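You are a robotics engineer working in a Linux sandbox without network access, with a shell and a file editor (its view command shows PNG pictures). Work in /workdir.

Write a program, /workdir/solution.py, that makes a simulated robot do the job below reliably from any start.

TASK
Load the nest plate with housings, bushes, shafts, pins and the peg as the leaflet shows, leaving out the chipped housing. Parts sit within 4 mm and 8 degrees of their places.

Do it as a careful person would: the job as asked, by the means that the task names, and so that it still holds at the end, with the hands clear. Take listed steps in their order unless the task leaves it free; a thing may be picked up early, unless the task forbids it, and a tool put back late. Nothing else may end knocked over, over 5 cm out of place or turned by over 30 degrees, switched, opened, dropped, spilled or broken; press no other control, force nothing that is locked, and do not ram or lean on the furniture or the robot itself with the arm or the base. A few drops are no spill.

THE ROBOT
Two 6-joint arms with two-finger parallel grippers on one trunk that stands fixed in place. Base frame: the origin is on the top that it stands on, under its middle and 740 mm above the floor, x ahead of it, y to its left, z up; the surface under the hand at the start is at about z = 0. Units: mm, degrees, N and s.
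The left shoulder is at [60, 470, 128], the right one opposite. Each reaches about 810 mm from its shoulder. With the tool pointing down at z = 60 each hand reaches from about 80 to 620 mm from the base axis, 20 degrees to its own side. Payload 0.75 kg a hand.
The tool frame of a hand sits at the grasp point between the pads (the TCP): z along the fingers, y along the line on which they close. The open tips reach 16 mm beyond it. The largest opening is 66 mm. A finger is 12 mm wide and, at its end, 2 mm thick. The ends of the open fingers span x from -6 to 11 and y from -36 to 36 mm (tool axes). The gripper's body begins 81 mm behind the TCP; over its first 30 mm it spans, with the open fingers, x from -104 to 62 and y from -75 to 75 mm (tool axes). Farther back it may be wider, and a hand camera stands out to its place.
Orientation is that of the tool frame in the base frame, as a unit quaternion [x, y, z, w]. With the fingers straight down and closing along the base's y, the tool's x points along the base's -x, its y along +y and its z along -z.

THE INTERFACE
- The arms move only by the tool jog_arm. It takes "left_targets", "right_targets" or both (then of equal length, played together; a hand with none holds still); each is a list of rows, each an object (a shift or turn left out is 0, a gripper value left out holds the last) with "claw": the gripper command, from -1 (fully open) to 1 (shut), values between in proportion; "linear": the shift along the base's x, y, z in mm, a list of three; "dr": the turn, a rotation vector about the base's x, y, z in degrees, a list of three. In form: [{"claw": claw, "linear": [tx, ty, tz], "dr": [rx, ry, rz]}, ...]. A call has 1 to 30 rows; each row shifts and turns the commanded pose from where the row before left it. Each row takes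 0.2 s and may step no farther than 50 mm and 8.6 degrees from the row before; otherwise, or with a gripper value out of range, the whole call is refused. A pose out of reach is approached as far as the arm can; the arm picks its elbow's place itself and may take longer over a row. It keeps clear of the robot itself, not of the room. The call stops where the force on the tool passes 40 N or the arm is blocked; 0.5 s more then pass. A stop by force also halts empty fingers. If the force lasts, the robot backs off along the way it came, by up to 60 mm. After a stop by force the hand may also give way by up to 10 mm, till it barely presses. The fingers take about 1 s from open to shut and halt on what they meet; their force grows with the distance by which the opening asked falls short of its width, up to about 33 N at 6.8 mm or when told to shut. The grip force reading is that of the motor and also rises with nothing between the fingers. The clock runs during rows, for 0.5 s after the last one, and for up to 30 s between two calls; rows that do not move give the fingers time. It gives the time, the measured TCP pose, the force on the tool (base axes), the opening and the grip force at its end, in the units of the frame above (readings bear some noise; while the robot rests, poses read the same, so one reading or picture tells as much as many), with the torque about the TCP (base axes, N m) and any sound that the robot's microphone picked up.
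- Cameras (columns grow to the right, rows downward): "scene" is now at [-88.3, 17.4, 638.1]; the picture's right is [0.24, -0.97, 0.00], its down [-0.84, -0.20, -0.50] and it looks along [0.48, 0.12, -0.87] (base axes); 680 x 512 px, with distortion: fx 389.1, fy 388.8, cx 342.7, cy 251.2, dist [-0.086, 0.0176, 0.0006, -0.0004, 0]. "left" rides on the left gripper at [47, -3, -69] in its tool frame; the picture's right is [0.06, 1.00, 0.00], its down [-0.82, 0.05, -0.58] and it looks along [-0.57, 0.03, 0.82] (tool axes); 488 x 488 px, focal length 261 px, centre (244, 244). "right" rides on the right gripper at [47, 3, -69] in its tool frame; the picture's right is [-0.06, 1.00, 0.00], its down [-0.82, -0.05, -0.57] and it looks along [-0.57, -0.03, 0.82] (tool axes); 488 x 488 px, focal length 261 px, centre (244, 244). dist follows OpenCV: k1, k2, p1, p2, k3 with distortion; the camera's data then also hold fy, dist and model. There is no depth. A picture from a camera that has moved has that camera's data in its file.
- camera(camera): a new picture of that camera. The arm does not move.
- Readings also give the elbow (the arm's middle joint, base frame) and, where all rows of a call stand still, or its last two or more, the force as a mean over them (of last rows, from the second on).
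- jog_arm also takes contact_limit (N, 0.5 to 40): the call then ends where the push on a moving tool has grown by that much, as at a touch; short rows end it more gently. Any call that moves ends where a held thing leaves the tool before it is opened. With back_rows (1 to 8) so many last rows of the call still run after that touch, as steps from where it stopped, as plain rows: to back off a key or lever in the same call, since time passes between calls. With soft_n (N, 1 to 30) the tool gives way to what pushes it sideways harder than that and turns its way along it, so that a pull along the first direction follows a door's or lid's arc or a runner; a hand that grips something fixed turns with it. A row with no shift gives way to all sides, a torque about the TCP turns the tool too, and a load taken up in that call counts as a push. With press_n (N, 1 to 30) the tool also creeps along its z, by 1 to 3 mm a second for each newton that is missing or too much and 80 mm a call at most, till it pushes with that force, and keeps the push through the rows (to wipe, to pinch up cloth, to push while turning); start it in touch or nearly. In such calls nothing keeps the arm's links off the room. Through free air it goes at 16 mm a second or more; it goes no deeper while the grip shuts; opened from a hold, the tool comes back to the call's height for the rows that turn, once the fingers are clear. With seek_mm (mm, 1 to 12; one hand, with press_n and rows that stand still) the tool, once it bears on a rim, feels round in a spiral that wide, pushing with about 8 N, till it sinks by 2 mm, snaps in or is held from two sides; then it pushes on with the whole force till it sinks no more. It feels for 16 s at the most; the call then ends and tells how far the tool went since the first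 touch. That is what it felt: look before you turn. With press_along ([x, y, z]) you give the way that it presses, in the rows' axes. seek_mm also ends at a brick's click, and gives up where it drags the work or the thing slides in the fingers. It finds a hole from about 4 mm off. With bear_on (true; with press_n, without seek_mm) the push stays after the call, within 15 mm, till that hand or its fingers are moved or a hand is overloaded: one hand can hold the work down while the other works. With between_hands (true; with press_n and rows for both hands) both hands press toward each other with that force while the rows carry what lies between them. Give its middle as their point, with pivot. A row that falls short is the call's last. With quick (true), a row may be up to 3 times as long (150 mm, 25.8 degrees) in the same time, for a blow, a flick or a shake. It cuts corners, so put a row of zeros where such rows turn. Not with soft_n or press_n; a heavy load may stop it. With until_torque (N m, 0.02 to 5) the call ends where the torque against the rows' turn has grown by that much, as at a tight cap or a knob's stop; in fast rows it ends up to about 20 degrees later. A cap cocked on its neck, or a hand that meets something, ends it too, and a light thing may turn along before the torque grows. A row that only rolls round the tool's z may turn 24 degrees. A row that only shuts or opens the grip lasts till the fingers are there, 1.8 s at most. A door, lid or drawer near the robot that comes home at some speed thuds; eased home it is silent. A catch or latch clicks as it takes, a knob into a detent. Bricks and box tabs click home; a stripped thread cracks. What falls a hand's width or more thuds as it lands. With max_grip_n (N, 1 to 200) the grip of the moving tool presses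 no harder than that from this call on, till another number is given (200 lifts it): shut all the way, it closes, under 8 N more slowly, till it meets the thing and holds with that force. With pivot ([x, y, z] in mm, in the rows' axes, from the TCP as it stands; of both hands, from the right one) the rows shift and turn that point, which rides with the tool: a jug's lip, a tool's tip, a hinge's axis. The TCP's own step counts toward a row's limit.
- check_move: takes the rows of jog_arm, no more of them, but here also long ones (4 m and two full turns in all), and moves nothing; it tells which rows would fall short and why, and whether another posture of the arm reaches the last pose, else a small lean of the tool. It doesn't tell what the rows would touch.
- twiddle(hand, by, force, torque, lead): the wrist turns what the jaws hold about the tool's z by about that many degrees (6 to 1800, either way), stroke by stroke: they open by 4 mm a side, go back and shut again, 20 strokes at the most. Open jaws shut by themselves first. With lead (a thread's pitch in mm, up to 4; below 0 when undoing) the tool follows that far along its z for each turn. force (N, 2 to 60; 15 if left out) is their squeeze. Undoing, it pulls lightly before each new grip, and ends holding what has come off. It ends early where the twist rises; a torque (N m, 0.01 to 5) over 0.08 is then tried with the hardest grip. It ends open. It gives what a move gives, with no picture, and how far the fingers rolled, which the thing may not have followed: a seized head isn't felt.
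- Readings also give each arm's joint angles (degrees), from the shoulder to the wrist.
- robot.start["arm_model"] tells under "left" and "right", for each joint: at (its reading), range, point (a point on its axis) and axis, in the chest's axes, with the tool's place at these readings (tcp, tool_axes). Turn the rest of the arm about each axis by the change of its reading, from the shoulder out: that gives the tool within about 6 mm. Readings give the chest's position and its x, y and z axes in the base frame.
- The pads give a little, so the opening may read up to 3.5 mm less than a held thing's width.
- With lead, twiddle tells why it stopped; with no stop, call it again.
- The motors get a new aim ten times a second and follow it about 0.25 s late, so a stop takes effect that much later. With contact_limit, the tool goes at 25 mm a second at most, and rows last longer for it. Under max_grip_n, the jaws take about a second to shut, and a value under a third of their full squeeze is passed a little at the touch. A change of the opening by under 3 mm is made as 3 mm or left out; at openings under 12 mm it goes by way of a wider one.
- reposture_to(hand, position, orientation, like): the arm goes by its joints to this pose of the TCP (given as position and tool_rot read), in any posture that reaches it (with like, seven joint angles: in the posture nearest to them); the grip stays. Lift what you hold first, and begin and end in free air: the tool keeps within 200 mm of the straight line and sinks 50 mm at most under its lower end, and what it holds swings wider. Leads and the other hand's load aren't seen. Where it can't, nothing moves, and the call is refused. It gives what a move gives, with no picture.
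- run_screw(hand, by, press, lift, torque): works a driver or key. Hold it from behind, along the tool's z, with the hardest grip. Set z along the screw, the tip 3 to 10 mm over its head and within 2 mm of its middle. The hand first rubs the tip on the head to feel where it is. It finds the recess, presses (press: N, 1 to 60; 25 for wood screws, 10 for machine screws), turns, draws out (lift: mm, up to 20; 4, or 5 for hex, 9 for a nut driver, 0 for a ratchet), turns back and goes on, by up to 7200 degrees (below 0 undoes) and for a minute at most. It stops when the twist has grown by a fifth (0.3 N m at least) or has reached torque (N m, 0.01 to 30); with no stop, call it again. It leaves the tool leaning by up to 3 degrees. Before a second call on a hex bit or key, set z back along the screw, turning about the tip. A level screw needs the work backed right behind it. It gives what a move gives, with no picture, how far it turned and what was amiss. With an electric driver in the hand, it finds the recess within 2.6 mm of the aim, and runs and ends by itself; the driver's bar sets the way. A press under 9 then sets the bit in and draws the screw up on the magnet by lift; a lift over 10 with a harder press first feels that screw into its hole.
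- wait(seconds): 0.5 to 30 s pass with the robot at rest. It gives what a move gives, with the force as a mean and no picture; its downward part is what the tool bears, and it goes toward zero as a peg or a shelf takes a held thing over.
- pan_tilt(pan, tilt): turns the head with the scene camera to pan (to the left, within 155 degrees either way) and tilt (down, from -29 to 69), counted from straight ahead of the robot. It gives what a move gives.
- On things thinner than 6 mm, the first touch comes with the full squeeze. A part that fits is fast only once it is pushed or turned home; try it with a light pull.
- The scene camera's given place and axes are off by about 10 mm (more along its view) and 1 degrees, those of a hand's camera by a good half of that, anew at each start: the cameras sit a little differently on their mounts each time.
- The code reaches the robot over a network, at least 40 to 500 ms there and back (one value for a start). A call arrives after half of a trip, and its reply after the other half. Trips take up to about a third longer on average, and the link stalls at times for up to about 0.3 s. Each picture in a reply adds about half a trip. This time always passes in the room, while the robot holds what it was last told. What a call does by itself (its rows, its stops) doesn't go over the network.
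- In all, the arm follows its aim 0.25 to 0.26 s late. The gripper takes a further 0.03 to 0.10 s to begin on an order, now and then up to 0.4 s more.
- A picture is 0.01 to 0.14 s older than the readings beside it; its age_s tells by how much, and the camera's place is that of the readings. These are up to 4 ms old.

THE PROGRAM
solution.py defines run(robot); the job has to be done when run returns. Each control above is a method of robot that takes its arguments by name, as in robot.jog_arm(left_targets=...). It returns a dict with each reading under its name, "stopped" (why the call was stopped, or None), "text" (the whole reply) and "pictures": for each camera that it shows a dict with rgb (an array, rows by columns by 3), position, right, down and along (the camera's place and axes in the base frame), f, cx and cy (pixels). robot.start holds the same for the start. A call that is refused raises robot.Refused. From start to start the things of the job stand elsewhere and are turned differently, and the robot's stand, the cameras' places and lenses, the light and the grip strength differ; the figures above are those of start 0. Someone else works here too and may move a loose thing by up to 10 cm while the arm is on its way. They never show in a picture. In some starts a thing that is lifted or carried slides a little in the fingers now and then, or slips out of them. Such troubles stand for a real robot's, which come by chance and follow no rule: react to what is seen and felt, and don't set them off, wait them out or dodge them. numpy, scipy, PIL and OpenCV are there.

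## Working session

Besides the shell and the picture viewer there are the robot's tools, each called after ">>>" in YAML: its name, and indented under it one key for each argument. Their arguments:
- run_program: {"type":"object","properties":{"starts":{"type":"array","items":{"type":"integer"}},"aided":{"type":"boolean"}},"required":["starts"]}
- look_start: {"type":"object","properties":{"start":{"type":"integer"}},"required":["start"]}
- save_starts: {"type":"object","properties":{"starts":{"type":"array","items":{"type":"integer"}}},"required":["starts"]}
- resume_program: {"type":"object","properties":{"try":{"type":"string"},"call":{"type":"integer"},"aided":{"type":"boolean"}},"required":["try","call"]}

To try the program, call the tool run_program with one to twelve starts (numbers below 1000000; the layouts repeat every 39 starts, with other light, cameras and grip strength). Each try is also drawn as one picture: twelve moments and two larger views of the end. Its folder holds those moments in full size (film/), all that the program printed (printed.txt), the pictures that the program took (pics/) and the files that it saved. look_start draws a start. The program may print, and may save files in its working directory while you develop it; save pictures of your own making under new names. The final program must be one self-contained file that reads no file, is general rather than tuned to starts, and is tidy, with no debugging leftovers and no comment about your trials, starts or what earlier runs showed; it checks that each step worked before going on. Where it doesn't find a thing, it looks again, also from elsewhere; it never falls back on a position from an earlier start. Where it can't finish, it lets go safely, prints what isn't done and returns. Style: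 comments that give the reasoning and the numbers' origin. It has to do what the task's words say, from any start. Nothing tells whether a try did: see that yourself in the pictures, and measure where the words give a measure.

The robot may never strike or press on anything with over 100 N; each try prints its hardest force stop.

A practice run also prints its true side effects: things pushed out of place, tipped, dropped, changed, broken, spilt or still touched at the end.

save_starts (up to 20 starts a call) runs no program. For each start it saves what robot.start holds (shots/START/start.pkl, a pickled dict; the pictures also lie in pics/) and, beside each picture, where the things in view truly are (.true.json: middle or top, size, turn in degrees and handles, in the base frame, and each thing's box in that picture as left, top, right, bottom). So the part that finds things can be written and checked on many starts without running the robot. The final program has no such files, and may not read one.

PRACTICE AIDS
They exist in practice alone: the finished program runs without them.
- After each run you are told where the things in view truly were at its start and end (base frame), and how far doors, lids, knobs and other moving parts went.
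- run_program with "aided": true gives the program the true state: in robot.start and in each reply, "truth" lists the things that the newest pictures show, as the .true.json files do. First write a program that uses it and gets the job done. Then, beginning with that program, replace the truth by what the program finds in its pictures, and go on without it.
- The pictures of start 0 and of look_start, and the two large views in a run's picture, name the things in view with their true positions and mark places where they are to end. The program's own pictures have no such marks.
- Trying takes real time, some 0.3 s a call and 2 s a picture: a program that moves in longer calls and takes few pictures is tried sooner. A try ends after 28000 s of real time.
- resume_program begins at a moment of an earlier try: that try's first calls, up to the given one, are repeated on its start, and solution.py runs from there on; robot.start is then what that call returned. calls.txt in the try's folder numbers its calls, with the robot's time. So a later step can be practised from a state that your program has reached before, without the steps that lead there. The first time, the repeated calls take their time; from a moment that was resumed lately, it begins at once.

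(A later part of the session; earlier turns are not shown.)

```bash
cd /workdir && cat src/50_room* src/60_cal* src/65_find*
```

```text
# ---------------------------------------------------------------- keeping clear

# Solid from its top down, over a rectangle of these half sides that is widened by the radius.
Obstacle = collections.namedtuple("Obstacle", "frame half radius top")

# The head's pole with its foot, and each arm's base plate and turret.
ROBOT = [Obstacle(pose(), (0, 0), 30, 700), Obstacle(pose(), (0, 0), 54, 90)] + [
    Obstacle(standing(*shoulder[:2]), (0, 0), radius, top)
    for shoulder in SHOULDERS.values() for radius, top in ((122, 25), (80, 220))]
# Behind the fingers: their rail, the hand camera, the camera block opposite, and the wrist.
GRIPPER = np.vstack([grid([-30, -10, 10, 30], np.linspace(-75, 75, 8), [-81, -111]),
                     grid([43, 62], [-15, 0, 15], [-75, -97]),
                     grid([-108, -90, -74, -58], [-25, 0, 25], [-98, -125, -150]),
                     grid([-45, 0, 45], [-45, 0, 45], [-140, -175, -210, -245])])
# Nothing on the bench or the loaded plate is higher than 78 mm; the rest is for the arm's sag.
OVER_ALL = 92.0


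def gripper_points(opening):
    """Points all over the gripper, in the tool frame."""
    corners = np.array(finger_bodies(opening))
    edges = np.linspace(corners[:, [0, 1, 2, 3]], corners[:, [6, 4, 7, 5]], 6).reshape(-1, 3)
    return np.vstack([edges, corners.reshape(-1, 3), GRIPPER])


def clearance(points, obstacles):
    """The least distance of any of the points from any of the obstacles."""
    frames, halves, radii, tops = map(np.array, zip(*obstacles))
    local = (points - frames[:, None, :3, 3]) @ frames[:, :3, :3]
    aside = np.linalg.norm(np.maximum(abs(local[..., :2]) - halves[:, None], 0), axis=2) - radii[:, None]
    return np.hypot(np.maximum(aside, 0), np.maximum(local[..., 2] - tops[:, None], 0)).min()


def strain(arm, tool):
    """How awkward a pose is: 0 when easy, infinite near the joints' ends or with the arm almost straight."""
    joints = arm.joints_for(tool)
    if (joints < JOINT_LOW + [5, 5, 33, 5, 120, 12]).any() or (joints > JOINT_HIGH - [5, 5, 15, 5, 5, 12]).any():
        return np.inf
    return (max(0, 65 - joints[2]) / 15) ** 2 + (joints[5] / 100) ** 2 + (joints[3] / 40) ** 2


def polar(arm, tool):
    """A tool pose as radius, bearing and height about the shoulder, heading from that bearing, and tilt."""
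    offset, heading = tool[:3, 3] - arm.shoulder, heading_of(tool)
    tilt = bearing([-tool[2, 2], tool[:3, 2] @ about_z(heading)[:, 0]])
    return np.array([np.hypot(*offset[:2]), bearing(offset), tool[2, 3], wrapped(heading - bearing(offset)), tilt])


def from_polar(arm, radius, angle, height, heading, tilt):
    return hand_pose(np.r_[(arm.shoulder + radius * about_z(angle)[:, 0])[:2], height], angle + heading, tilt)


def route(arm, goal, points, obstacles):
    """Poses from here to the goal, in an arc round the shoulder; drawn in or raised where that is clearer."""
    start, end = polar(arm, arm.tool), polar(arm, goal)
    wanted = min(25, *(clearance(placed(tool, points), obstacles) - 2 for tool in (arm.tool, goal)))
    best = -np.inf, None
    for rise, radius in itertools.product((0, 60, 200), (np.inf, 420, 300)):
        corners = np.array([start, start, end, end])
        corners[1:3, 0] = np.minimum(corners[1:3, 0], radius)
        corners[1:3, 2] += rise
        poses = [from_polar(arm, *stop) for a, b in zip(corners, corners[1:]) if (a != b).any()
                 for stop in np.linspace(a, b, 25)[1:]] + [goal]
        room = min(clearance(placed(tool, points), obstacles) - 100 * (arm.joints_for(tool)[2] < 25) for tool in poses)
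        if room > best[0]:
            best = room, poses
        if room >= wanted:
            break
    return [arm.tool] + best[1]


def wall_behind(view, leaflet):
    """The pegboard, as an obstacle. Its raised lower edge is the longest, strongest line behind the leaflet."""
    # The stand's base plate is 193 mm deep, and the sheet hides the bench up to 330 mm to either side.
    depths, across = np.arange(190, 460, 4), np.r_[-560:-329:10, 330:561:10]
    best = 4.0, leaflet @ standing(193, 0)
    for yaw in range(-12, 13):
        frame = leaflet @ standing(0, 0, 0, yaw)
        pixels = view.project(placed(frame, grid(depths, across, [0]))).reshape(len(depths), -1, 2)
        steps = abs(np.diff(sample(view.rgb, pixels).mean(2), axis=0)) * view.shows(pixels[1:])
        line = np.percentile(steps, 40, axis=1)
        if line.max() > best[0]:
            # Seen from the head, that edge lies up to 35 mm behind the board's face.
            best = line.max(), frame @ standing(depths[line.argmax()] - 35, 0)
    return Obstacle(best[1] @ standing(500, 0), (500, 2000), 0, 2000)


# ---------------------------------------------------------------- calibration

# How far the joints' readings (degrees) and a hand camera's mount (mm, degrees) may be off.
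ARM_SPREAD = np.array([2.5, 2.5, 2.5, 2.5, 2.5, 2.5, 6, 6, 6, 0.6, 0.6, 0.6])
# Viewpoints round the plate: swing from the line to the shoulder, distance from the plate, height.
VIEWPOINTS = [(0, 100, 240), (65, 70, 150), (0, 230, 140), (-65, 70, 150), (0, 10, 190)]

# The pose, in a hand camera's frame, of the plate or of the hand's own fingertips, with points seen on it.
Sighting = collections.namedtuple("Sighting", "arm joints of_plate seen points")


def facing(arm, spot, swing, distance, height, obstacles):
    """A pose from which the hand camera sees a spot, moved toward the shoulder until it is free and in reach."""
    inward = np.r_[(arm.shoulder - spot)[:2], 0] / np.linalg.norm((arm.shoulder - spot)[:2])
    for retreat in range(0, 500, 20):
        away = distance * about_z(swing) @ inward + retreat * inward
        # The camera is 47 mm behind and 68 mm above the TCP; 26 degrees from the fingers' way it sees past them.
        tilt = np.clip(bearing([height + 68, np.linalg.norm(away) + 47]) - 26, -20, 30)
        tool = hand_pose(np.r_[(spot + away)[:2], height], bearing(-away), tilt)
        if strain(arm, tool) < 4 and clearance(placed(tool, gripper_points(OPEN)), obstacles) > 35:
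            return tool
    return None


def sighting_of(arm, view, shape, found):
    if found.support < 0.75 or found.count < 50:
        return []
    points = shape.edges(view, found.frame)[0]
    points = points[view.shows(view.project(placed(found.frame, points)))]
    return [Sighting(arm, arm.joints, isinstance(shape, Plate), inverse(view.frame) @ found.frame,
                     points[::len(points) // 16])]


def sight_plate(arm, view, plate):
    """Measure the plate with a hand camera whose pose may still be several centimetres and degrees off."""
    guess, _ = best_match(view, Plate.pattern(), plate, (64, 64, 8))
    found = fit(view, Plate(), shifted(guess, Plate.TOP * UP), [15, 15, 15, 4, 4, 4], (14, 10, 7, 4, 2.5, 2))
    return sighting_of(arm, view, Plate(), found)


def sight_fingertips(arm, view):
    """The plate fixes the camera's mount to about 2 mm; the fingertips in its picture do the rest."""
    view.hidden[:] = 0
    found = fit(view, Fingertips(), arm.tool, [2, 2, 2, 0.3, 0.3, 0.3], (10, 6, 3, 2))
    return sighting_of(arm, view, Fingertips(), found)


def calibrate(arms, sightings, plate):
    """Set the arms' errors so that all sightings agree on one level plate, and return that plate's pose."""
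    def unpack(x):
        return standing(x[0], x[1], Plate.TOP, x[2]), dict(zip(arms, x[3:].reshape(-1, 12)))

    def misses(x):
        frame, errors = unpack(x)
        rows = [(x - start)[:3] / [20, 20, 3], (x[3:].reshape(-1, 12) / ARM_SPREAD).ravel()]
        for arm, joints, of_plate, seen, points in sightings:
            thing = frame if of_plate else forward(arm.shoulder, joints + errors[arm][:6])
            rays = placed(inverse(arm.camera_at(joints, errors[arm])) @ thing, points), placed(seen, points)
            # A ray is good to about 1/400 rad, the rounding of the joints' readings included.
            rows.append(400 * np.subtract(*(ray / np.linalg.norm(ray, axis=1, keepdims=True) for ray in rays)).ravel())
        return np.concatenate(rows)

    start = np.r_[plate[:2, 3], yaw_of(plate), np.ravel([arm.errors for arm in arms])]
    frame, errors = unpack(least_squares(misses, start, loss="soft_l1", f_scale=3).x)
    for arm in arms:
        arm.errors = errors[arm]
    return frame


# ---------------------------------------------------------------- finding parts

SURE = 0.52  # real parts rate above this, stains and shadows below


def share_of(view, tint, pixels):
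    seen = view.shows(pixels)
    return (sample(view.tint(tint), pixels) * seen).sum() / max(seen.sum(), 1)


def visible(view, bodies):
    """The share of the bodies' corners that the picture shows."""
    return view.shows(view.project(np.vstack(bodies))).mean()


def alignment(view, slopes, points, normals):
    """How much more the picture changes across an outline than along it: 0 for grain, up to 1."""
    pixels = view.project(points)
    seen = view.shows(pixels)
    columns, rows = np.moveaxis((pixels * seen[..., None]).round().astype(int), -1, 0)
    slope = slopes[rows, columns]
    lead = abs((slope * normals).sum(-1)) - abs((slope * normals[:, ::-1] * [1, -1]).sum(-1))
    return (np.clip(lead / 2, -1, 1) * seen).sum(-1) / np.maximum(seen.sum(-1), 0.8 * len(normals))


def slopes_of(view, blur):
    brightness = view.rgb.mean(2)
    return blur * np.stack([gaussian_filter(brightness, blur, order) for order in ((0, 1), (1, 0))], -1)


def seeds(view, kind, rest, xs, ys):
    """Poses on a grid where the picture looks like a part in that rest pose, the likeliest first."""
    spots = grid(xs, ys, [0]).reshape(len(xs), len(ys), 3)
    if kind.tint:
        pixels = view.project(spots + placed(rest, kind.height / 2 * UP))
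        # A bore shows the bench, and would push the peak off the middle.
        patches = binary_fill_holes((sample(view.tint(kind.tint), pixels) > 0.5) & view.shows(pixels))
        score, least = gaussian_filter(1.0 * patches, max(kind.width, kind.height / 2) / 3 / (xs[1] - xs[0])), 0.2
    else:
        # Bare steel is as grey as the bench; only its outline tells. That changes little within a tile.
        distance = np.linalg.norm(spots.mean((0, 1)) - view.eye)
        slopes = slopes_of(view, np.clip(1.5 * view.focal[0] / distance, 1, 2.5))
        score, least = np.zeros(spots.shape[:2]), 0.28
        for i, j in itertools.product(range(0, len(xs), 16), range(0, len(ys), 16)):
            tile = spots[i:i + 16, j:j + 16]
            if view.shows(view.project(tile)).any():
                points, normals, _ = kind.shape.edges(view, shifted(rest, tile.mean((0, 1))))
                thin = slice(None, None, 1 + len(points) // 60)
                score[i:i + 16, j:j + 16] = alignment(
                    view, slopes, tile[:, :, None] + placed(rest, points[thin]), normals[thin])
    peaks = (score == maximum_filter(score, 9)) & (score > least)
    return [shifted(rest, spot) for spot in spots[peaks][np.argsort(-score[peaks])]]


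def rating(view, kind, shape, found):
    """How surely a fit shows that kind of part, from 0 to 1."""
    if found.count < 12:
        return 0.0
    points, normals, _ = shape.edges(view, found.frame)
    outline = view.project(placed(found.frame, points))
    inner = np.vstack([(body - body.mean(0)) * 0.75 + body.mean(0) for body in shape.bodies_at(found.frame)])
    if kind.tint:
        coloured = share_of(view, kind.tint, view.project(inner)) - share_of(view, kind.tint, outline + 3 * normals) / 2
        return found.support * ramp(coloured, 0.15, 0.45) * ramp(visible(view, [inner]), 0.25, 0.6)
    # Steel is grey all over, and stands on the bench, not in front of the lighter floor.
    _, saturation, value = sample(view.hsv, view.project(inner)).T
    steel = np.mean((saturation < 0.3) & (value > 0.17))
    around = np.percentile(sample(view.hsv, outline + 4 * normals)[:, 2], 40)
    return (alignment(view, slopes_of(view, 1.0), placed(found.frame, points), normals)
            * ramp(steel, 0.6, 0.9) * ramp(around, 0.7, 0.6))


def measure(view, kind, shape, guess, yaws=(0,)):
    """Fit a part that rests near a guess, turned by one of the yaws; returns its pose and rating."""
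    scale = view.focal[0] / np.linalg.norm(guess[:3, 3] - view.eye)
    reaches = np.maximum(np.array([7, 4, 2.5, 1.5, 1]) * scale, [4, 3, 2.5, 2, 2])
    spread = [8, 8, 2, 0.05, 0.05, 15 if kind.period else 0.01]
    found = max((fit(view, shape, guess @ standing(0, 0, 0, yaw), spread, reaches) for yaw in yaws),
                key=lambda candidate: candidate.support)
    return found.frame, rating(view, kind, shape, found)


def flange_corners(view, frame):
    """For each corner of a green housing: is it there? None where the boss or something else hides it.

    The chip takes all beyond 25 mm from the middle, so the points lie 30 to 32 mm out, round the screw hole.
    """
    view = view.without([placed(frame, GREEN.shape.bodies[1])])
    patch = np.array([[26.5, 16.5, 4.7], [25.8, 18.5, 4.7], [24.5, 20.2, 4.7], [22.5, 21.3, 4.7], [24, 19, 4.7]])
    corners = []
    for signs in ([1, 1, 1], [1, -1, 1], [-1, -1, 1], [-1, 1, 1]):
        pixels = view.project(placed(frame, patch * signs))
        share = share_of(view, "green", pixels)
        corners.append(None if view.shows(pixels).sum() < 3 or 0.3 < share < 0.55 else share > 0.5)
    return corners


class Thing:
    """A part with its pose, how sure and from how far it was seen, and the seat that it fills, if any."""

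    def __init__(self, kind, frame, rating, distance):
        self.kind, self.frame, self.rating, self.distance = kind, frame, rating, distance
        self.seat, self.setbacks = None, 0
        self.whole = None if kind is GREEN else True  # None: not yet inspected

    @property
    def bodies(self):
        return self.kind.shape.bodies_at(self.frame)

    @property
    def obstacles(self):
        if self.kind in (RACK, STAND):
            return [Obstacle(self.frame, self.kind.shape.bodies[0][:, :2].max(0), 0, self.kind.height)]
        return [Obstacle(standing(*body.mean(0)[:2]), (0, 0),
                         np.linalg.norm((body - body.mean(0))[:, :2], axis=1).max(), body[:, 2].max())
                for body in self.bodies]


class Bench:
    """What is known of the bench: plate, leaflet, pegboard and loose things."""

    def __init__(self, plate, leaflet, wall):
        self.plate, self.leaflet, self.wall, self.things = plate, leaflet, wall, []

    @property
    def plate_obstacle(self):
        return Obstacle(self.plate @ pose(Plate.CORNERS.mean(0)), np.ptp(Plate.CORNERS[:, :2], axis=0) / 2, 0, 0)

    @property
    def fixtures(self):
        sheet = Obstacle(self.leaflet @ LEAFLET_LEAN @ standing(LEAFLET[0] / 2, 0), LEAFLET / 2, 10, 10)
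        return ROBOT + [self.wall, sheet, self.plate_obstacle]

    def obstacles(self, *excepted):
        return self.fixtures + [obstacle for thing in self.things if thing not in excepted
                                for obstacle in thing.obstacles]

    def loose(self, kind):
        return [thing for thing in self.things if thing.kind is kind and not thing.seat]

    def in_nest(self, nest):
        return [thing for thing in self.things if nest and thing.seat == nest]

    def resting(self, kind, frame):
        """A part's pose lowered or raised onto what lies under it, and the shape that shows of it there."""
        spot = frame[None, :3, 3] * [1, 1, 0]
        if kind is SHAFT and any(clearance(spot, rack.obstacles) == 0 for rack in self.loose(RACK)):
            # The rack's holes are 15 mm deep.
            return shifted(frame, (5 - frame[2, 3]) * UP), kind.shape.above(15)
        return shifted(frame, -frame[2, 3] * UP), kind.shape

    def masked(self, view, kind):
        """The view without what could be mistaken for that kind of part."""
        bodies = [placed(self.leaflet @ LEAFLET_LEAN, grid([-6, 303], [-216, 216], [0]))]
        if kind.tint in ("dark", None):
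            bodies += [placed(o.frame, barrel(o.radius, 0, min(o.top, 500))) for o in ROBOT]
        if kind.tint == "dark":
            bodies.append(placed(self.plate, np.vstack([Plate.CORNERS, Plate.CORNERS - Plate.TOP * UP])))
        for thing in self.things:
            alike = thing.kind.tint == kind.tint or (kind.tint in ("dark", None) and thing.kind.tint)
            if thing.seat or (thing.kind is not kind and alike and (thing.kind is not RACK or kind is BUSH)):
                bodies += [] if (kind, thing.kind) == (RACK, BUSH) else thing.bodies
        return view.without(bodies, 1)

    def scan(self, view, middle, reach):
        """Bring the loose things within reach of a spot up to date with a picture."""
        xs, ys = (np.arange(-half, half, 3.0) + centre for centre, half in zip(middle, np.broadcast_to(reach, 2)))
        for kind in (RACK, GREEN, BLUE, BUSH, PEG, SHAFT, STAND, PIN):
            clean, confirmed = self.masked(view, kind), []
            for thing in self.loose(kind):
                if (abs(thing.frame[:2, 3] - middle[:2]) < reach).all():
                    start, shape = self.resting(kind, thing.frame)
                    frame, sureness = measure(clean, kind, shape, start)
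                    self.enter(clean, kind, frame, sureness, confirmed)
                    close = np.linalg.norm(frame[:3, 3] - view.eye) < max(thing.distance - 100, 300)
                    thing.rating *= not (sureness < 0.35 and close and visible(clean, thing.bodies) > 0.9)
            holes = [pose(hole) for rack in self.loose(RACK) for hole in placed(rack.frame, RACK_HOLES)
                     if kind is SHAFT and (abs(hole[:2] - middle[:2]) < reach).all()]
            for seed in holes + seeds(clean, kind, pose(), xs, ys)[:30]:
                start, shape = self.resting(kind, seed)
                fresh = all(apart(start, thing.frame) > kind.width / 2 + 8 for thing in confirmed)
                in_reach = min(apart(start, pose(shoulder)) for shoulder in SHOULDERS.values()) < 760
                if fresh and in_reach and clearance(start[None, :3, 3] + UP, self.fixtures) > 8:
                    yaws = range(0, 180, 30) if kind.period else (0,)
                    self.enter(clean, kind, *measure(clean, kind, shape, start, yaws), confirmed)
            # Where more turn up than there are, those seen worst and from afar are the false ones.
            ranked = sorted((thing for thing in self.things if thing.kind is kind),
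                            key=lambda thing: (thing.seat is None, thing.distance / 2500 - thing.rating))
            self.things = [thing for thing in self.things if thing.rating > 0 and thing not in ranked[kind.count:]]

    def enter(self, view, kind, frame, rating, confirmed):
        """Add a measured part, or update the known one at that place unless that was seen much better."""
        if rating < SURE:
            return
        distance = np.linalg.norm(frame[:3, 3] - view.eye)
        same = [thing for thing in self.loose(kind) if apart(thing.frame, frame) < max(25, 0.8 * kind.width)]
        if not same:
            same = [Thing(kind, frame, rating, distance)]
            self.things += same
        thing = min(same, key=lambda other: apart(other.frame, frame))
        if distance < thing.distance + 80 and rating > thing.rating - 0.3 * (thing not in confirmed):
            thing.frame, thing.rating, thing.distance = frame, rating, distance
        confirmed.append(thing)
```

```bash
cd /workdir && cat src/70_plan* src/80_job*
```

```text
# ---------------------------------------------------------------- planning

# The leaflet's steps in their order: which kind of part, into what, and in which nests.
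GREEN_NESTS, BLUE_NESTS = ("A1", "A3", "B2"), ("A2", "B1", "B3")
STEPS = [(GREEN, None, GREEN_NESTS), (BLUE, None, BLUE_NESTS), (BUSH, GREEN, GREEN_NESTS),
         (SHAFT, BUSH, GREEN_NESTS), (PIN, BLUE, BLUE_NESTS), (PEG, None, ("READY",))]
# Above the plate's top: where a seated part's foot is, and the mouth of the hole that it stands in.
# Housings, shafts and pins stand on the pockets' floor; bushes and peg hang by flange and head.
LEVELS = {GREEN: (-3.0, 0.0), BLUE: (-3.0, 0.0), BUSH: (2.6, 17.0), SHAFT: (-3.0, 24.6), PIN: (-3.0, 20.0),
          PEG: (-1.4, 13.3)}

PAD = np.array([4.3, 0.0, 8.0])  # the middle of the pads' ends, in the tool frame
SPINS = np.arange(0, 360, 15)
TILTS = (0, 15, 30)  # tilting the fingers outward adds up to 100 mm of reach
GAP = 14.0  # how much wider than a part the fingers come down

# Where a part is to go: a nest (None for a spot on the bench), its pose there, the height of the
# hole's mouth, and the part that has the hole.
Seat = collections.namedtuple("Seat", "nest frame mouth host")
Plan = collections.namedtuple("Plan", "cost arm pick place")


def seat_on(plate, kind, nest, host):
    spot = placed(plate, Plate.NESTS.get(nest, Plate.SOCKET)) if host is None else host.frame[:3, 3]
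    top = plate[2, 3] if host is None else host.frame[2, 3] - LEVELS[host.kind][0]
    foot, mouth = LEVELS[kind]
    return Seat(nest, standing(*spot[:2], top + foot, yaw_of(plate) + 90), top + mouth, host)


def grasp(kind, spin, tilt):
    """The tool's pose in a part's frame. Tilted tips reach a little lower, so they take hold higher."""
    return hand_pose((kind.grip + abs(tilt) / 20) * UP, spin, tilt) @ pose(-PAD)


def above(tool, lowest):
    """The pose raised until a point now at the height lowest clears everything."""
    return shifted(tool, max(0.0, OVER_ALL - lowest) * UP)


def stances(arm, kind, frame, obstacles):
    """For each tilt and spin, the cost of holding a part that is at this pose."""
    costs, points = np.full((len(TILTS), len(SPINS)), np.inf), gripper_points(kind.width + GAP)
    if apart(frame, pose(arm.shoulder)) > 760:
        return costs
    for (i, tilt), (j, spin) in itertools.product(enumerate(TILTS), enumerate(SPINS)):
        tool = frame @ grasp(kind, spin, tilt)
        cost = max(strain(arm, tool), strain(arm, above(tool, frame[2, 3]))) + (tilt / 18) ** 2
        room = clearance(placed(tool, points), obstacles) if cost < np.inf else 0
        if room > 3:
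            costs[i, j] = cost + (max(0, 18 - room) / 5) ** 2
    return costs


def best_pair(arm, kind, start, picks, goal, places, period):
    """The cheapest grasp that suits both ends. A round part may be set down with any spin."""
    matching = (SPINS[:, None] - SPINS) % (period or 1) == 0
    costs = np.where(matching, picks[:, :, None] + places[:, None, :], np.inf)
    i, j, k = np.unravel_index(costs.argmin(), costs.shape)
    return Plan(costs[i, j, k], arm, start @ grasp(kind, SPINS[j], TILTS[i]), goal @ grasp(kind, SPINS[k], TILTS[i]))


def plan_move(bench, arm, thing, seat):
    picks = stances(arm, thing.kind, thing.frame, bench.obstacles(thing))
    places = stances(arm, thing.kind, seat.frame, bench.obstacles(thing, *bench.in_nest(seat.nest)))
    return best_pair(arm, thing.kind, thing.frame, picks, seat.frame, places, seat.nest and thing.kind.period)


def free_spots(bench, thing, middle):
    """Seats on the bare bench round a spot, the nearest and roomiest first."""
    obstacles = bench.obstacles(thing)
    spots = grid(np.arange(-200, 201, 20), np.arange(-200, 201, 20), [0]) + np.r_[middle[:2], 0]
    spots = spots[(abs(spots[:, :2] - [330, 0]) < [270, 480]).all(1)]
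    rooms = np.array([clearance(spot[None], obstacles) for spot in spots])
    order = np.argsort(np.linalg.norm(spots[:, :2] - middle[:2], axis=1) - 4 * np.minimum(rooms, 70))
    return [Seat(None, pose(spots[i]), 0.0, None) for i in order if rooms[i] > thing.kind.width / 2 + 25][:10]


def next_move(bench, arms, things, seats):
    """Share the parts out among the seats; returns the easiest move of that as (arm, part, seat), or None.

    Where no arm reaches both ends, the first puts the part on the bench between the shoulders for the second.
    """
    kind, costs, ways = things[0].kind, np.full((len(things), len(seats)), 1e6), {}
    picks = {(arm, i): stances(arm, kind, thing.frame, bench.obstacles(thing))
             for arm in arms for i, thing in enumerate(things)}
    places = {(arm, j): stances(arm, kind, seat.frame, bench.obstacles(*things, *bench.in_nest(seat.nest)))
              for arm in arms for j, seat in enumerate(seats)}
    for (giver, i), (taker, j) in itertools.product(picks, places):
        if giver is taker:
            cost = best_pair(giver, kind, pose(), picks[giver, i], pose(), places[taker, j], kind.period).cost
        else:
            cost = picks[giver, i].min() + places[taker, j].min() + 12
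        if cost + 2 * things[i].setbacks < costs[i, j]:
            costs[i, j], ways[i, j] = cost + 2 * things[i].setbacks, (giver, taker)
    for i, j in sorted(zip(*linear_sum_assignment(costs)), key=costs.__getitem__):
        if (i, j) not in ways:
            break
        giver, taker = ways[i, j]
        if giver is taker:
            return giver, things[i], seats[j]
        options = []
        for spot in free_spots(bench, things[i], (190, 0)):
            stand_in = Thing(kind, spot.frame, 1.0, 0.0)
            cost = plan_move(bench, giver, things[i], spot).cost + plan_move(bench, taker, stand_in, seats[j]).cost
            options.append((cost, spot))
        cost, spot = min(options, key=lambda option: option[0], default=(np.inf, None))
        if cost < np.inf:
            return giver, things[i], spot
    return None


# ---------------------------------------------------------------- the job


class Setback(Exception):
    """Something went otherwise than planned; the job looks again and plans anew."""


def aligned(tool, held, frame, period):
    """The tool pose, with the least turn from this one, that brings the held part upright to that pose."""
    part = tool @ held
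    righting = Rotation.align_vectors([UP], [part[:3, 2]])[0].as_matrix()
    rotation = about_z(wrapped(yaw_of(frame) - bearing(righting @ part[:3, 0]), period) if period else 0) @ righting
    return pose(frame[:3, 3] - rotation @ part[:3, 3], rotation) @ tool


class Job:
    def __init__(self, robot):
        self.robot, self.arms = robot, [Arm(robot, side) for side in SHOULDERS]
        self.bench, self.working, self.head_error = None, None, pose()

    # ---- getting about

    @staticmethod
    def parking(arm):
        """Beside the shoulder and so high that the arm hides nothing of the bench from the head."""
        side = np.sign(arm.shoulder[1])
        return hand_pose([270, 520 * side, 320], 15 * side)

    def travel(self, arm, goal, load=np.empty((0, 3))):
        """Go high over the bench, with the points of a load in the tool frame. One arm works at a time."""
        if self.working is not arm:
            self.park()
            self.working = arm
        points = np.vstack([gripper_points(max(arm.opening, arm.width)), load])
        lowest = placed(arm.tool, points)[:, 2].min()
        if lowest < OVER_ALL - 8:
            arm.move(above(arm.tool, lowest))
        if not arm.command_known:
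            arm.reset_to(arm.command)
        if not arm.follow(paced(route(arm, goal, points, self.bench.obstacles()), 35)) and arm.stopped:
            raise Setback(f"the {arm.side} arm was stopped on its way: {arm.stopped}")

    def park(self):
        if self.working:
            self.travel(self.working, self.parking(self.working))
            self.working = None

    # ---- looking

    def head_view(self, pan):
        self.robot.pan_tilt(pan=pan, tilt=58)
        picture = self.robot.camera(camera="scene")["pictures"]["scene"]
        return View(picture, camera_pose(picture) @ self.head_error)

    def correct_head(self, view, plate):
        """The plate's known pose corrects that of the head camera, which is some 10 mm and a degree off."""
        seen = fit(view, Plate(), shifted(best_match(view, Plate.pattern(), plate, (32, 32, 0))[0], Plate.TOP * UP),
                   [10, 10, 10, 0.5, 0.5, 2], (4, 2.5, 2, 2)).frame
        change = inverse(view.frame) @ plate @ inverse(seen) @ view.frame
        view.frame, self.head_error = view.frame @ change, self.head_error @ change

    def find_fixtures(self, view, plate):
        leaflet, score = best_match(view, leaflet_pattern(), plate @ standing(220, 0), (144, 304, 24))
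        trace("leaflet", leaflet[:2, 3], yaw_of(leaflet), score)  #D
        return Bench(plate, leaflet, wall_behind(view, leaflet)) if score > 0.5 else None

    def set_up(self):
        """Find plate and leaflet, calibrate both arms on the plate, and survey the bench."""
        for arm in self.arms:
            arm.reset_to(arm.joints_for(self.parking(arm)))
        for pan in (0, 25, -25):
            overview = self.head_view(pan)
            plate, score = best_match(overview, Plate.pattern(), standing(320, 0), (176, 448, 32))
            if score > 0.7:
                plate = shifted(plate, Plate.TOP * UP)
                self.correct_head(overview, plate)
                self.bench = self.find_fixtures(overview, plate)
            if self.bench:
                break
        else:
            raise Setback("the plate or the leaflet is not in sight")
        sightings, views = [], []
        unknown_parts = [Obstacle(pose(), (2000, 2000), 0, SHAFT.height + 5)]
        for arm in self.arms:
            for viewpoint in VIEWPOINTS:
                tool = facing(arm, plate[:3, 3], *viewpoint, self.bench.obstacles() + unknown_parts)
                if tool is not None and sum(s.arm is arm for s in sightings) < 5:
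                    self.travel(arm, tool)
                    views.append((arm, arm.joints, arm.look()))
                    sightings += sight_plate(arm, views[-1][2], plate)
                    plate = calibrate(self.arms, sightings, plate)
            if sum(s.arm is arm for s in sightings) < 3:
                raise Setback(f"the {arm.side} hand's camera does not make out the plate")
            self.park()
            sightings += sight_fingertips(arm, arm.look())
        plate = calibrate(self.arms, sightings, plate)
        trace("calibrated", plate[:2, 3], yaw_of(plate), [(s.arm.side[0], int(s.of_plate)) for s in sightings])  #D
        self.correct_head(overview, plate)
        self.bench = self.find_fixtures(overview, plate) or self.bench
        self.bench.plate = plate
        self.survey_from_head()
        for arm, joints, view in views:
            view.frame = arm.camera_at(joints, arm.errors)
            self.bench.scan(view, plate[:2, 3], 300)

    def survey_from_head(self):
        self.park()
        for pan, y, reach in ((0, 0, 480), (40, 400, 380), (-40, -400, 380)):
            self.bench.scan(self.head_view(pan), np.array([360, y]), np.array([420, reach]))

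    def look_at(self, arm, spot, swing=0, distance=60, height=190, reach=200):
        """Look at a spot with a hand camera and take in what is there; None if that is out of reach."""
        tool = facing(arm, np.r_[spot[:2], 0], swing, distance, height, self.bench.obstacles())
        if tool is None:
            return None
        arm.opening = OPEN
        self.travel(arm, tool)
        view = arm.look()
        self.bench.scan(view, spot[:2], reach)
        return view

    def candidates(self, kind):
        return [thing for thing in self.bench.loose(kind) if thing.whole is not False]

    def search(self, kind, count):
        """Look again until that many parts of the kind are known: from the head, then all over with the hands."""
        self.survey_from_head()
        # Housings tend to lie on the left and the other parts on the right; each hand searches its own side.
        for swing, arm in itertools.product((0, 60), self.arms[::1 if kind.period else -1]):
            for x, y in ((330, 250), (520, 130), (560, 400), (400, 600), (150, 640), (130, 230), (200, 20)):
                if len(self.candidates(kind)) >= count:
                    return
                self.look_at(arm, np.array([x, y * np.sign(arm.shoulder[1])]), swing)

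    def inspect(self, arm, thing, view):
        """Tell whether a green housing is whole, from more sides if its boss hides a corner."""
        seen = set()
        for swing in (70, -70, 0, None):
            if view is not None and thing in self.bench.things:
                corners = flange_corners(view, thing.frame)
                trace("corners", corners)  #D
                places = placed(thing.frame, [[24, 19, 0], [24, -19, 0], [-24, -19, 0], [-24, 19, 0]])
                # Corners are told apart by where they point, as the fit may turn the housing half round.
                if not seen:
                    first = thing.frame
                seen |= {tuple(placed(inverse(first), place)[:2] > 0) for place, there in zip(places, corners) if there}
                if False in corners or len(seen) == 4:
                    thing.whole = False not in corners
                    return
            if swing is not None:
                view = self.look_at(arm, thing.frame[:3, 3], swing, 30, 120, 100)
        others = [other.whole for other in self.bench.things if other.kind is GREEN]
        if False not in others:
            raise Setback("a green housing could not be seen all round")
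        thing.whole = True  # only one is chipped

    # ---- picking

    def descend(self, arm, point, spot, tolerance):
        """Lower a point of the tool to a spot, then trim with the wrist until it is within tolerance sideways."""
        for trim in range(4):
            miss = spot - placed(arm.tool, point)
            if trim and np.hypot(*miss[:2]) < tolerance:
                break
            arm.move(shifted(arm.swung(point, spot), min(miss[2], 0) * UP), 10)
        trace("  descend", trim, spot - placed(arm.tool, point))  #D

    def approach(self, arm, thing, seat):
        """Hover over a part, make sure of it and of its neighbours, and return the plan for it."""
        plan = plan_move(self.bench, arm, thing, seat)
        arm.opening = OPEN
        self.travel(arm, above(plan.pick, plan.pick[2, 3] - 18))
        view, expected = arm.look(), thing.frame
        self.bench.scan(view, expected[:2, 3], 130)
        if thing in self.bench.things and thing.whole is None:
            self.inspect(arm, thing, view)
        if thing not in self.bench.things:
            raise Setback(f"a {thing.kind.name} is not where it was")
        plan = plan_move(self.bench, arm, thing, seat)
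        if not thing.whole or plan.cost == np.inf:
            raise Setback("a chipped housing stays where it is" if not thing.whole else "no room for the fingers")
        hover = above(plan.pick, plan.pick[2, 3] - 18)
        change = step_between(arm.tool, hover)
        if np.linalg.norm(change[:3]) > 15 or np.linalg.norm(change[3:]) > 8:
            self.travel(arm, hover)
        return plan

    def pick(self, arm, thing, plan):
        """Take the part and lift it; returns its pose in the tool frame."""
        kind = thing.kind
        rise = kind.height - kind.grip + 16  # puts the tips 8 mm over the part
        arm.opening = kind.width + GAP
        arm.move(shifted(plan.pick, rise * UP))
        start, shape = self.bench.resting(kind, thing.frame)
        frame, sureness = measure(self.bench.masked(arm.look(), kind), kind, shape, thing.frame)
        trace("  close look", frame[:3, 3] - thing.frame[:3, 3], sureness)  #D
        if sureness < 0.35 or apart(frame, thing.frame) > 8:
            self.bench.things.remove(thing)
            self.look_at(arm, thing.frame[:3, 3], distance=20, reach=150)
            raise Setback(f"a {kind.name} has gone from under the hand")
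        thing.frame = frame
        pad = placed(frame, placed(inverse(start) @ plan.pick, PAD) * UP)
        self.descend(arm, PAD, pad + 6 * UP, 1.5)
        arm.move(shifted(arm.swung(PAD, pad), (pad - placed(arm.tool, PAD)) * UP), 6)
        # The fingers centre the part between them; along the other two axes it stays as it was.
        held = inverse(arm.tool) @ frame
        held[1, 3] -= placed(held, kind.grip * UP)[1]
        trace("  grasp miss", placed(inverse(arm.tool), pad) - PAD)  #D
        arm.set_fingers(0)
        trace("  width", arm.width)  #D
        if abs(arm.width + 1.5 - kind.width) > 4:
            arm.set_fingers(kind.width + GAP)
            raise Setback(f"the fingers missed a {kind.name}")
        self.bench.things.remove(thing)
        # Straight up and slowly at first, as a shaft stands 15 mm deep in its rack.
        arm.move(shifted(arm.tool, 22 * UP), 8, free=False)
        return held

    # ---- placing

    def check_hold(self, arm, kind):
        if arm.width < kind.width - 6:
            raise Setback(f"a {kind.name} slipped out of the fingers")

    def sight_both(self, arm, kind, held, seat):
        """Measure the held part and its seat in one picture, so that the arm's errors cancel."""
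        view, guess = arm.look(), arm.tool @ held
        # In the fingers a part can slide along x and z and swing about y, but hardly otherwise.
        found = max((fit(view, kind.shape, shifted(guess, -slide * UP), [1.5, 0.7, 3, 0.4, 4, 1.5], (10, 6, 3, 2, 2),
                         inverse(held) @ pose(PAD)) for slide in (0, 5, 10)), key=lambda one: one.support)
        trace("  held", step_between(pose(PAD), inverse(arm.tool) @ found.frame @ inverse(held) @ pose(PAD)), found.support, found.count)  #D
        if found.support > 0.5:
            held = inverse(arm.tool) @ found.frame
        if seat.nest is None:
            return held, seat
        view = view.without(kind.shape.bodies_at(arm.tool @ held), 3)
        if seat.host:
            host = seat.host.kind
            found = fit(view, host.shape.above(LEVELS[host][1] - LEVELS[host][0]), seat.host.frame,
                        [2, 2, 1, 0.05, 0.05, 2 if host.period else 0.01])
            trace("  host", found.frame[:3, 3] - seat.host.frame[:3, 3], found.support, found.count)  #D
            if found.support > 0.5:
                seat.host.frame = found.frame
            return held, seat_on(self.bench.plate, kind, seat.nest, seat.host)
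        plate = self.bench.plate
        view = view.without([body for thing in self.bench.things for body in thing.bodies])
        if kind is PEG:
            shape, centre = Socket(), pose(Plate.SOCKET)
        else:
            shape, centre = Plate([nest for nest in Plate.NESTS if not self.bench.in_nest(nest)]), pose()
        found = fit(view, shape, plate @ centre, [2, 2, 0.7, 0.1, 0.1, 0.3], (5, 3, 2, 2))
        if found.support > 0.6:
            plate = found.frame @ inverse(centre)
        trace("  seat", seat_on(plate, kind, seat.nest, None).frame[:3, 3] - seat.frame[:3, 3], found.support, found.count)  #D
        return held, seat_on(plate, kind, seat.nest, None)

    def lower_into(self, arm, kind, held, seat):
        """Line the part up over the mouth and lower it; returns its pose in the tool frame and whether it went in."""
        for height in (30, 10):
            tool = aligned(arm.tool, held, seat.frame, seat.nest and kind.period)
            arm.move(shifted(tool, (seat.mouth + height - seat.frame[2, 3]) * UP))
            self.check_hold(arm, kind)
            if height == 30 or seat.nest:
                held, seat = self.sight_both(arm, kind, held, seat)
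        foot, goal = held[:3, 3], seat.frame[:3, 3]
        self.descend(arm, foot, np.r_[goal[:2], seat.mouth + 3.5], 0.6 if seat.nest else 3)
        self.check_hold(arm, kind)
        # The fingertips reach 3 mm below a bush's flange, so a bush drops the last of the way.
        depth = goal[2] + (4 if kind is BUSH and seat.nest else -1)
        arm.move(shifted(arm.swung(foot, goal), (depth - placed(arm.tool, foot)[2]) * UP), 5, free=False)
        short = placed(arm.tool, foot)[2] - depth
        trace("  inserted", placed(arm.tool, foot) - goal, "short", short)  #D
        return held, seat, short < max(4.5, (seat.mouth - depth) / 2)

    def place(self, arm, thing, held, seat, plan):
        kind = thing.kind
        load = np.vstack(kind.shape.bodies_at(held))
        tool = aligned(plan.place, held, seat.frame, seat.nest and kind.period)
        self.travel(arm, above(tool, seat.frame[2, 3]), load)
        self.check_hold(arm, kind)
        held, seat = self.sight_both(arm, kind, held, seat)
        for _ in range(4):
            held, seat, inside = self.lower_into(arm, kind, held, seat)
            if inside:
                break
        thing.frame = arm.tool @ held
        arm.set_fingers(kind.width + GAP)
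        arm.move(shifted(arm.tool, 25 * UP), 10)
        arm.opening = OPEN
        arm.move(above(arm.tool, arm.tool[2, 3] - 18))
        self.confirm(arm.look(), thing, seat)

    def confirm(self, view, thing, seat):
        """See where a part has ended up, and note it as seated if it is."""
        kind = thing.kind
        guess = standing(*seat.frame[:3, 3], yaw_of(seat.frame if seat.nest else thing.frame))
        shape = kind.shape.above(seat.mouth - seat.frame[2, 3])
        found = fit(view, shape, guess, [2, 2, 3, 1, 1, 3 if kind.period else 0.01], (8, 5, 3, 2, 2))
        miss = step_between(guess, found.frame)
        trace("  confirm", miss, found.support, found.count)  #D
        if found.support < 0.5:
            raise Setback(f"a {kind.name} is not where it was set down")
        thing.frame, thing.rating = standing(*found.frame[:2, 3], guess[2, 3], yaw_of(found.frame)), found.support
        thing.distance = np.linalg.norm(found.frame[:3, 3] - view.eye)
        self.bench.things.append(thing)
        if seat.nest:
            thing.seat = seat.nest

    # ---- the steps

    def open_seats(self, kind, host_kind, nests):
        seats = []
        for nest in nests:
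            inside = {thing.kind: thing for thing in self.bench.in_nest(nest)}
            if kind not in inside and (host_kind is None or host_kind in inside):
                seats.append(seat_on(self.bench.plate, kind, nest, inside.get(host_kind)))
        return seats

    def do_step(self, kind, host_kind, nests):
        for _ in range(6 + 4 * len(nests)):
            seats = self.open_seats(kind, host_kind, nests)
            if not seats:
                return
            try:
                if len(self.candidates(kind)) < len(seats):
                    self.search(kind, len(seats))
                things = self.candidates(kind)
                move = things and next_move(self.bench, self.arms, things, seats)
                if not move:
                    return
                arm, thing, seat = move
                trace(kind.name, arm.side, thing.frame[:2, 3], "->", seat.nest or seat.frame[:2, 3])  #D
                thing.setbacks += 1
                plan = self.approach(arm, thing, seat)
                trace("  plan", plan.cost, polar(arm, plan.pick), polar(arm, plan.place))  #D
                self.place(arm, thing, self.pick(arm, thing, plan), seat, plan)
                thing.setbacks = 0
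            except Setback as setback:
                print(f"Looking again: {setback}.")


def run(robot):
    job = Job(robot)
    job.set_up()
    for step in STEPS:
        job.do_step(*step)
    job.park()
```

```bash
cd /workdir && cat w/rec.py w/dev.py; ls runs/009_start3 | head; grep -n "" runs/009_start3/printed.txt | sed -n 1,400p | cut -c1-170 | grep -n -i -A16 "bush" | head -150
```

```text
import pickle, time, traceback
_N=[0];_LOG=[]
def trace(*a):
    print(f'[{_N[0]}]',*[np.array2string(np.asarray(x),precision=1,suppress_small=True) if isinstance(x,np.ndarray) else (f'{x:.2f}' if isinstance(x,float) else x) for x in a])
class _Rec:
    def __init__(s,r): s.r=r;s.start=r.start;s.Refused=r.Refused
    def __getattr__(s,n):
        def call(**k):
            _N[0]+=1;r=getattr(s.r,n)(**k);d=dict(r)
            if d.get('pictures'): d['pictures']={c:dict(p,rgb=cv2.imencode('.png',p['rgb'])[1]) for c,p in d['pictures'].items()}
            _LOG.append((n,k,d))
            if r.get('stopped') or 'out of reach' in r['text'] or 'sound' in r['text']: print(f'[{_N[0]}] !!',n,r.get('stopped'),[l for l in r['text'].split('\n') if 'reach' in l or 'sound' in l])
            return r
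        return call
_run=run
_look=Arm.look;_VIEWS=[]
def _l(self):
    v=_look(self);_VIEWS.append((_N[0],self.side,v.frame,self.tool,self.width));return v
Arm.look=_l
def run(robot):
    try: _run(_Rec(robot))
    except Exception: traceback.print_exc(file=__import__('sys').stdout)
    pickle.dump((dict(robot.start),_LOG,_VIEWS),open('rec.pkl','wb'))
import sys,pickle,glob
src=''.join(open(p).read() for p in sorted(glob.glob('/workdir/src/*.py')))
exec(compile(src,'src','exec'))
np.set_printoptions(precision=2,suppress=True,linewidth=200)
def draw(view,shape,frame,sc=3,pad=25,im=None):
    P,N,K=shape.edges(view,frame); uv=view.project(placed(frame,P)); ok=view.shows(uv)
    lo=np.clip(uv.min(0)-pad,0,None).astype(int); hi=np.minimum(uv.max(0)+pad,view.rgb.shape[1::-1]).astype(int)
    im=np.clip(view.rgb[lo[1]:hi[1],lo[0]:hi[0],::-1],0,255).astype(np.uint8)
    if im.size==0: return np.zeros((10,10,3),np.uint8)
    if sc>20: sc=sc/max(im.shape[:2])
    im=cv2.resize(im,None,fx=sc,fy=sc,interpolation=cv2.INTER_CUBIC)
    for u,o in zip((uv-lo+.5)*sc-.5,ok): cv2.circle(im,tuple(u.round().astype(int).tolist()),1,(0,0,255) if o else (255,255,0),-1)
    return im[::-1,::-1].copy() if view.rgb.shape[0]==view.rgb.shape[1] else im
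def tile(ims,cols,out='/workdir/w/a.jpg',labels=None):
    H=max(i.shape[0] for i in ims);W=max(i.shape[1] for i in ims)
    ims=[cv2.copyMakeBorder(i,0,H-i.shape[0],0,W-i.shape[1],0) for i in ims]
    if labels:
        for i,l in zip(ims,labels): cv2.putText(i,str(l),(3,14),0,.45,(0,255,255),1)
    while len(ims)%cols: ims.append(ims[0]*0)
    cv2.imwrite(out,np.vstack([np.hstack(ims[i:i+cols]) for i in range(0,len(ims),cols)]),[1,92])
class FakeRobot:
    start=pickle.load(open('/workdir/shots/0/start.pkl','rb'))
def hand_view(D,h):
    side,tag,q,w,p,truth=h;a=Arm(FakeRobot,side);a.errors=D['errors'][side];a.joints=q
    v=View(p,a.camera_at(q,a.errors));v.hide([placed(a.tool,b) for b in finger_bodies(w)]);v.tool=a.tool;return v
def truth_kind(t):
    n=t['name']
    if 'housing' in n: return GREEN if t['size'][2]<21.5 else BLUE
    return {'flanged bush':BUSH,'steel shaft':SHAFT,'thick pin':PIN,'ready peg':PEG,'pin stand':RACK,'peg stand':STAND}.get(n)
def truth_frame(t): return standing(*t['centre'][:2],t['foot_top_z'][0],t['yaw'])
def datasets(pat='00[89]'): 
    for f in sorted(glob.glob(f'/workdir/runs/{pat}*/data.pkl')): yield f.split('/')[3],pickle.load(open(f,'rb'))
def trace(*a): pass
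calls.txt
film
film.png
pics
printed.txt
rec.pkl
solution.py
110:110:[184] bush right [ 557.5 -295.7] -> A3
111-111:[187]   plan 1.87 [529.7  19.5  29.7  -4.5  15. ] [565.3  56.3  47.1   4.3  15. ]
112-112:[189]   close look [-0.3  0.1  0.1] 0.78
113-113:[190]   descend 1 [-0.3 -1.3  2.1]
114-114:[191]   grasp miss [ 0.3 -0.5  0.6]
115-115:[192]   width 33.20
116-116:[195] !! jog_arm stopped in row 13 (right hand): the held thing left the tool; the commanded pose is now the measured one []
117-117:Looking again: the right arm was stopped on its way: stopped in row 13 (right hand): the held thing left the tool; the commanded pose is now the measured one.
118:118:[254] bush left [469.1  52.7] -> A1
119-119:[256]   plan 2.46 [584.6 -45.5  28.2   0.5  15. ] [433.9 -44.1  47.1  -0.2  15. ]
120-120:[258]   close look [-0.7  0.7  1.6] 0.63
121-121:[261]   descend 3 [ 0.2 -0.4  4.3]
122-122:[262]   grasp miss [-0.2 -0.1 -0.4]
123-123:[263]   width 33.20
124-124:[267]   held [-0.1  0.   0.4 -0.   1.2  0. ] 0.73 103
125-125:[267]   host [0.7 0.6 1.7] 0.80 137
126-126:[269]   held [ 0.   0.1 -0.   0.1 -0.2 -0.3] 0.61 102
127-127:[269]   host [-0.2  0.2  0.1] 0.94 119
128-128:[271]   held [-0.  -0.2 -0.1  0.1  0.1 -0.3] 0.52 102
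129-129:[271]   host [-0.9  0.7  0.8] 0.86 105
130-130:[272]   descend 1 [-0.1 -0.4  0.2]
131-131:[273]   inserted [0.  0.2 5.1] short 1.10
132-132:[277]   confirm [-3.4 -3.  -4.6  1.1 -0.7  0. ] 0.61 88
133:133:[284] bush right [ 171.  -346.1] -> A3
134-134:[286]   plan 4.01 [ 166.1   48.3   29.1 -123.3   15. ] [565.3  56.3  47.1   4.3  15. ]
135-135:[287] !! jog_arm None ["right hand out of reach, approached as far as the arm can: row 6 (row 6: the arm would meet the robot's body; short by 4.0 mm and 0.0 degrees)
136-136:[288]   close look [-0.5  0.8  0.3] 0.83
137-137:[289]   descend 1 [-1.4 -0.5 -0.5]
138-138:[290]   grasp miss [ 0.3 -0.4  0.6]
139-139:[291]   width 33.20
140-140:[296]   held [ 0.1  0.1 -0.6 -0.1  1.1  0.3] 0.81 108
141-141:[296]   host [ 0.6 -2.1  0.6] 0.95 147
142-142:[298]   held [-0.1 -0.1  0.1 -0.1 -0.   0.3] 0.72 108
143-143:[298]   host [-1.3 -0.8  1.5] 0.93 123
144-144:[300]   held [-0.1 -0.   0.1 -0.1 -0.2  0.3] 0.54 107
145-145:[300]   host [-0.2 -0.4  0.6] 0.94 106
146-146:[303]   descend 3 [ 0.1 -0.   1.2]
147-147:[304]   inserted [-0.1 -0.4  3.3] short -0.71
148-148:[308]   confirm [ 3.3 -3.  -6.5  0.8  1.  -0. ] 0.74 95
149:149:[308] bush left [486.8  35.2] -> B2
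150:150:Looking again: a bush is not where it was.
151:151:[318] bush left [487.8  35.8] -> B2
152:152:Looking again: a bush is not where it was.
153:153:[327] bush left [486.7  34.5] -> B2
154:154:Looking again: a bush is not where it was.
155:155:[366] bush left [485.3  30.3] -> B2
156:156:Looking again: a bush is not where it was.
157:157:[406] bush left [485.6  30.2] -> B2
158:158:Looking again: a bush is not where it was.
159:159:[416] bush left [483.8  31.4] -> B2
160:160:Looking again: a bush is not where it was.
161:161:[425] bush left [484.2  31.8] -> B2
162:162:Looking again: a bush is not where it was.
163:163:[434] bush left [483.3  29.4] -> B2
164-164:[436]   plan 5.70 [613.1 -46.1  28.4   1.1  15. ] [449.2 -60.   46.7   0.6  15. ]
165-165:[438]   close look [ 2.7 -1.3 -2.9] 0.34
166:166:Looking again: a bush has gone from under the hand.
167:167:[448] bush left [487.7  35.7] -> B2
168:168:Looking again: a bush is not where it was.
169:169:[457] bush left [483.   30.2] -> B2
170:170:Looking again: a bush is not where it was.
171:171:[496] bush left [485.7  29.9] -> B2
172-172:[499]   plan 6.07 [612.  -46.   30.6   1.   30. ] [446.9 -60.   47.7   0.6  30. ]
173-173:[501]   close look [ 0.7 -1.9 -3. ] 0.46
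174-174:[505]   descend 3 [0.4 0.5 3.3]
175-175:[506]   grasp miss [-0.2 -0.9 -1.5]
176-176:[507]   width 32.40
177-177:[509] !! jog_arm stopped in row 7 (left hand): the held thing left the tool; the commanded pose is now the measured one []
178:178:Looking again: a bush slipped out of the fingers.
179:179:[518] bush left [495.6  39.4] -> B2
180:180:Looking again: a bush is not where it was.
181:181:[527] bush left [493.2  36.5] -> B2
182:182:Looking again: a bush is not where it was.
183:183:[536] bush left [498.5  40.7] -> B2
184:184:Looking again: a bush is not where it was.
185:185:[545] bush left [498.   38.7] -> B2
186:186:Looking again: a bush is not where it was.
187-187:[547] shaft right [ 313.6 -302.7] -> A3
188-188:[550]   plan 1.69 [305.4  33.5  64.3  -3.5  15. ] [566.5  56.2  73.2   4.5  15. ]
189-189:[552]   close look [-0.1  0.2 -0.1] 0.91
190-190:[553]   descend 1 [-0.3 -0.2  1.6]
191-191:[554]   grasp miss [ 1.1 -0.7  0.4]
192-192:[555]   width 14.80
193-193:[559]   held [-1.4 -0.2  2.3  0.3 -0.5 -1. ] 1.00 65
194-194:[559]   host [-1.4 -2.  -2. ] 0.59 85
195-195:[561]   held [ 0.   0.1 -0.  -0.  -0.1  0.1] 1.00 65
196-196:[561]   host [ 0.7  0.8 -0.3] 0.60 65
197-197:[563]   held [ 0.   0.1 -0.   0.1  0.1 -0.2] 0.97 65
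198-198:[563]   host [ 0.   0.  -0.4] 0.68 66
199-199:[567]   descend 3 [ 0.9 -0.2  2.7]
200-200:[568]   inserted [ 7.7 12.9 27.7] short 28.69
201-201:[570]   held [ 3.3  0.1  2.9 -0.1  6.4  0.6] 0.90 77
202-202:[570]   host [-0.1 -0.  -0.4] 0.75 51
```

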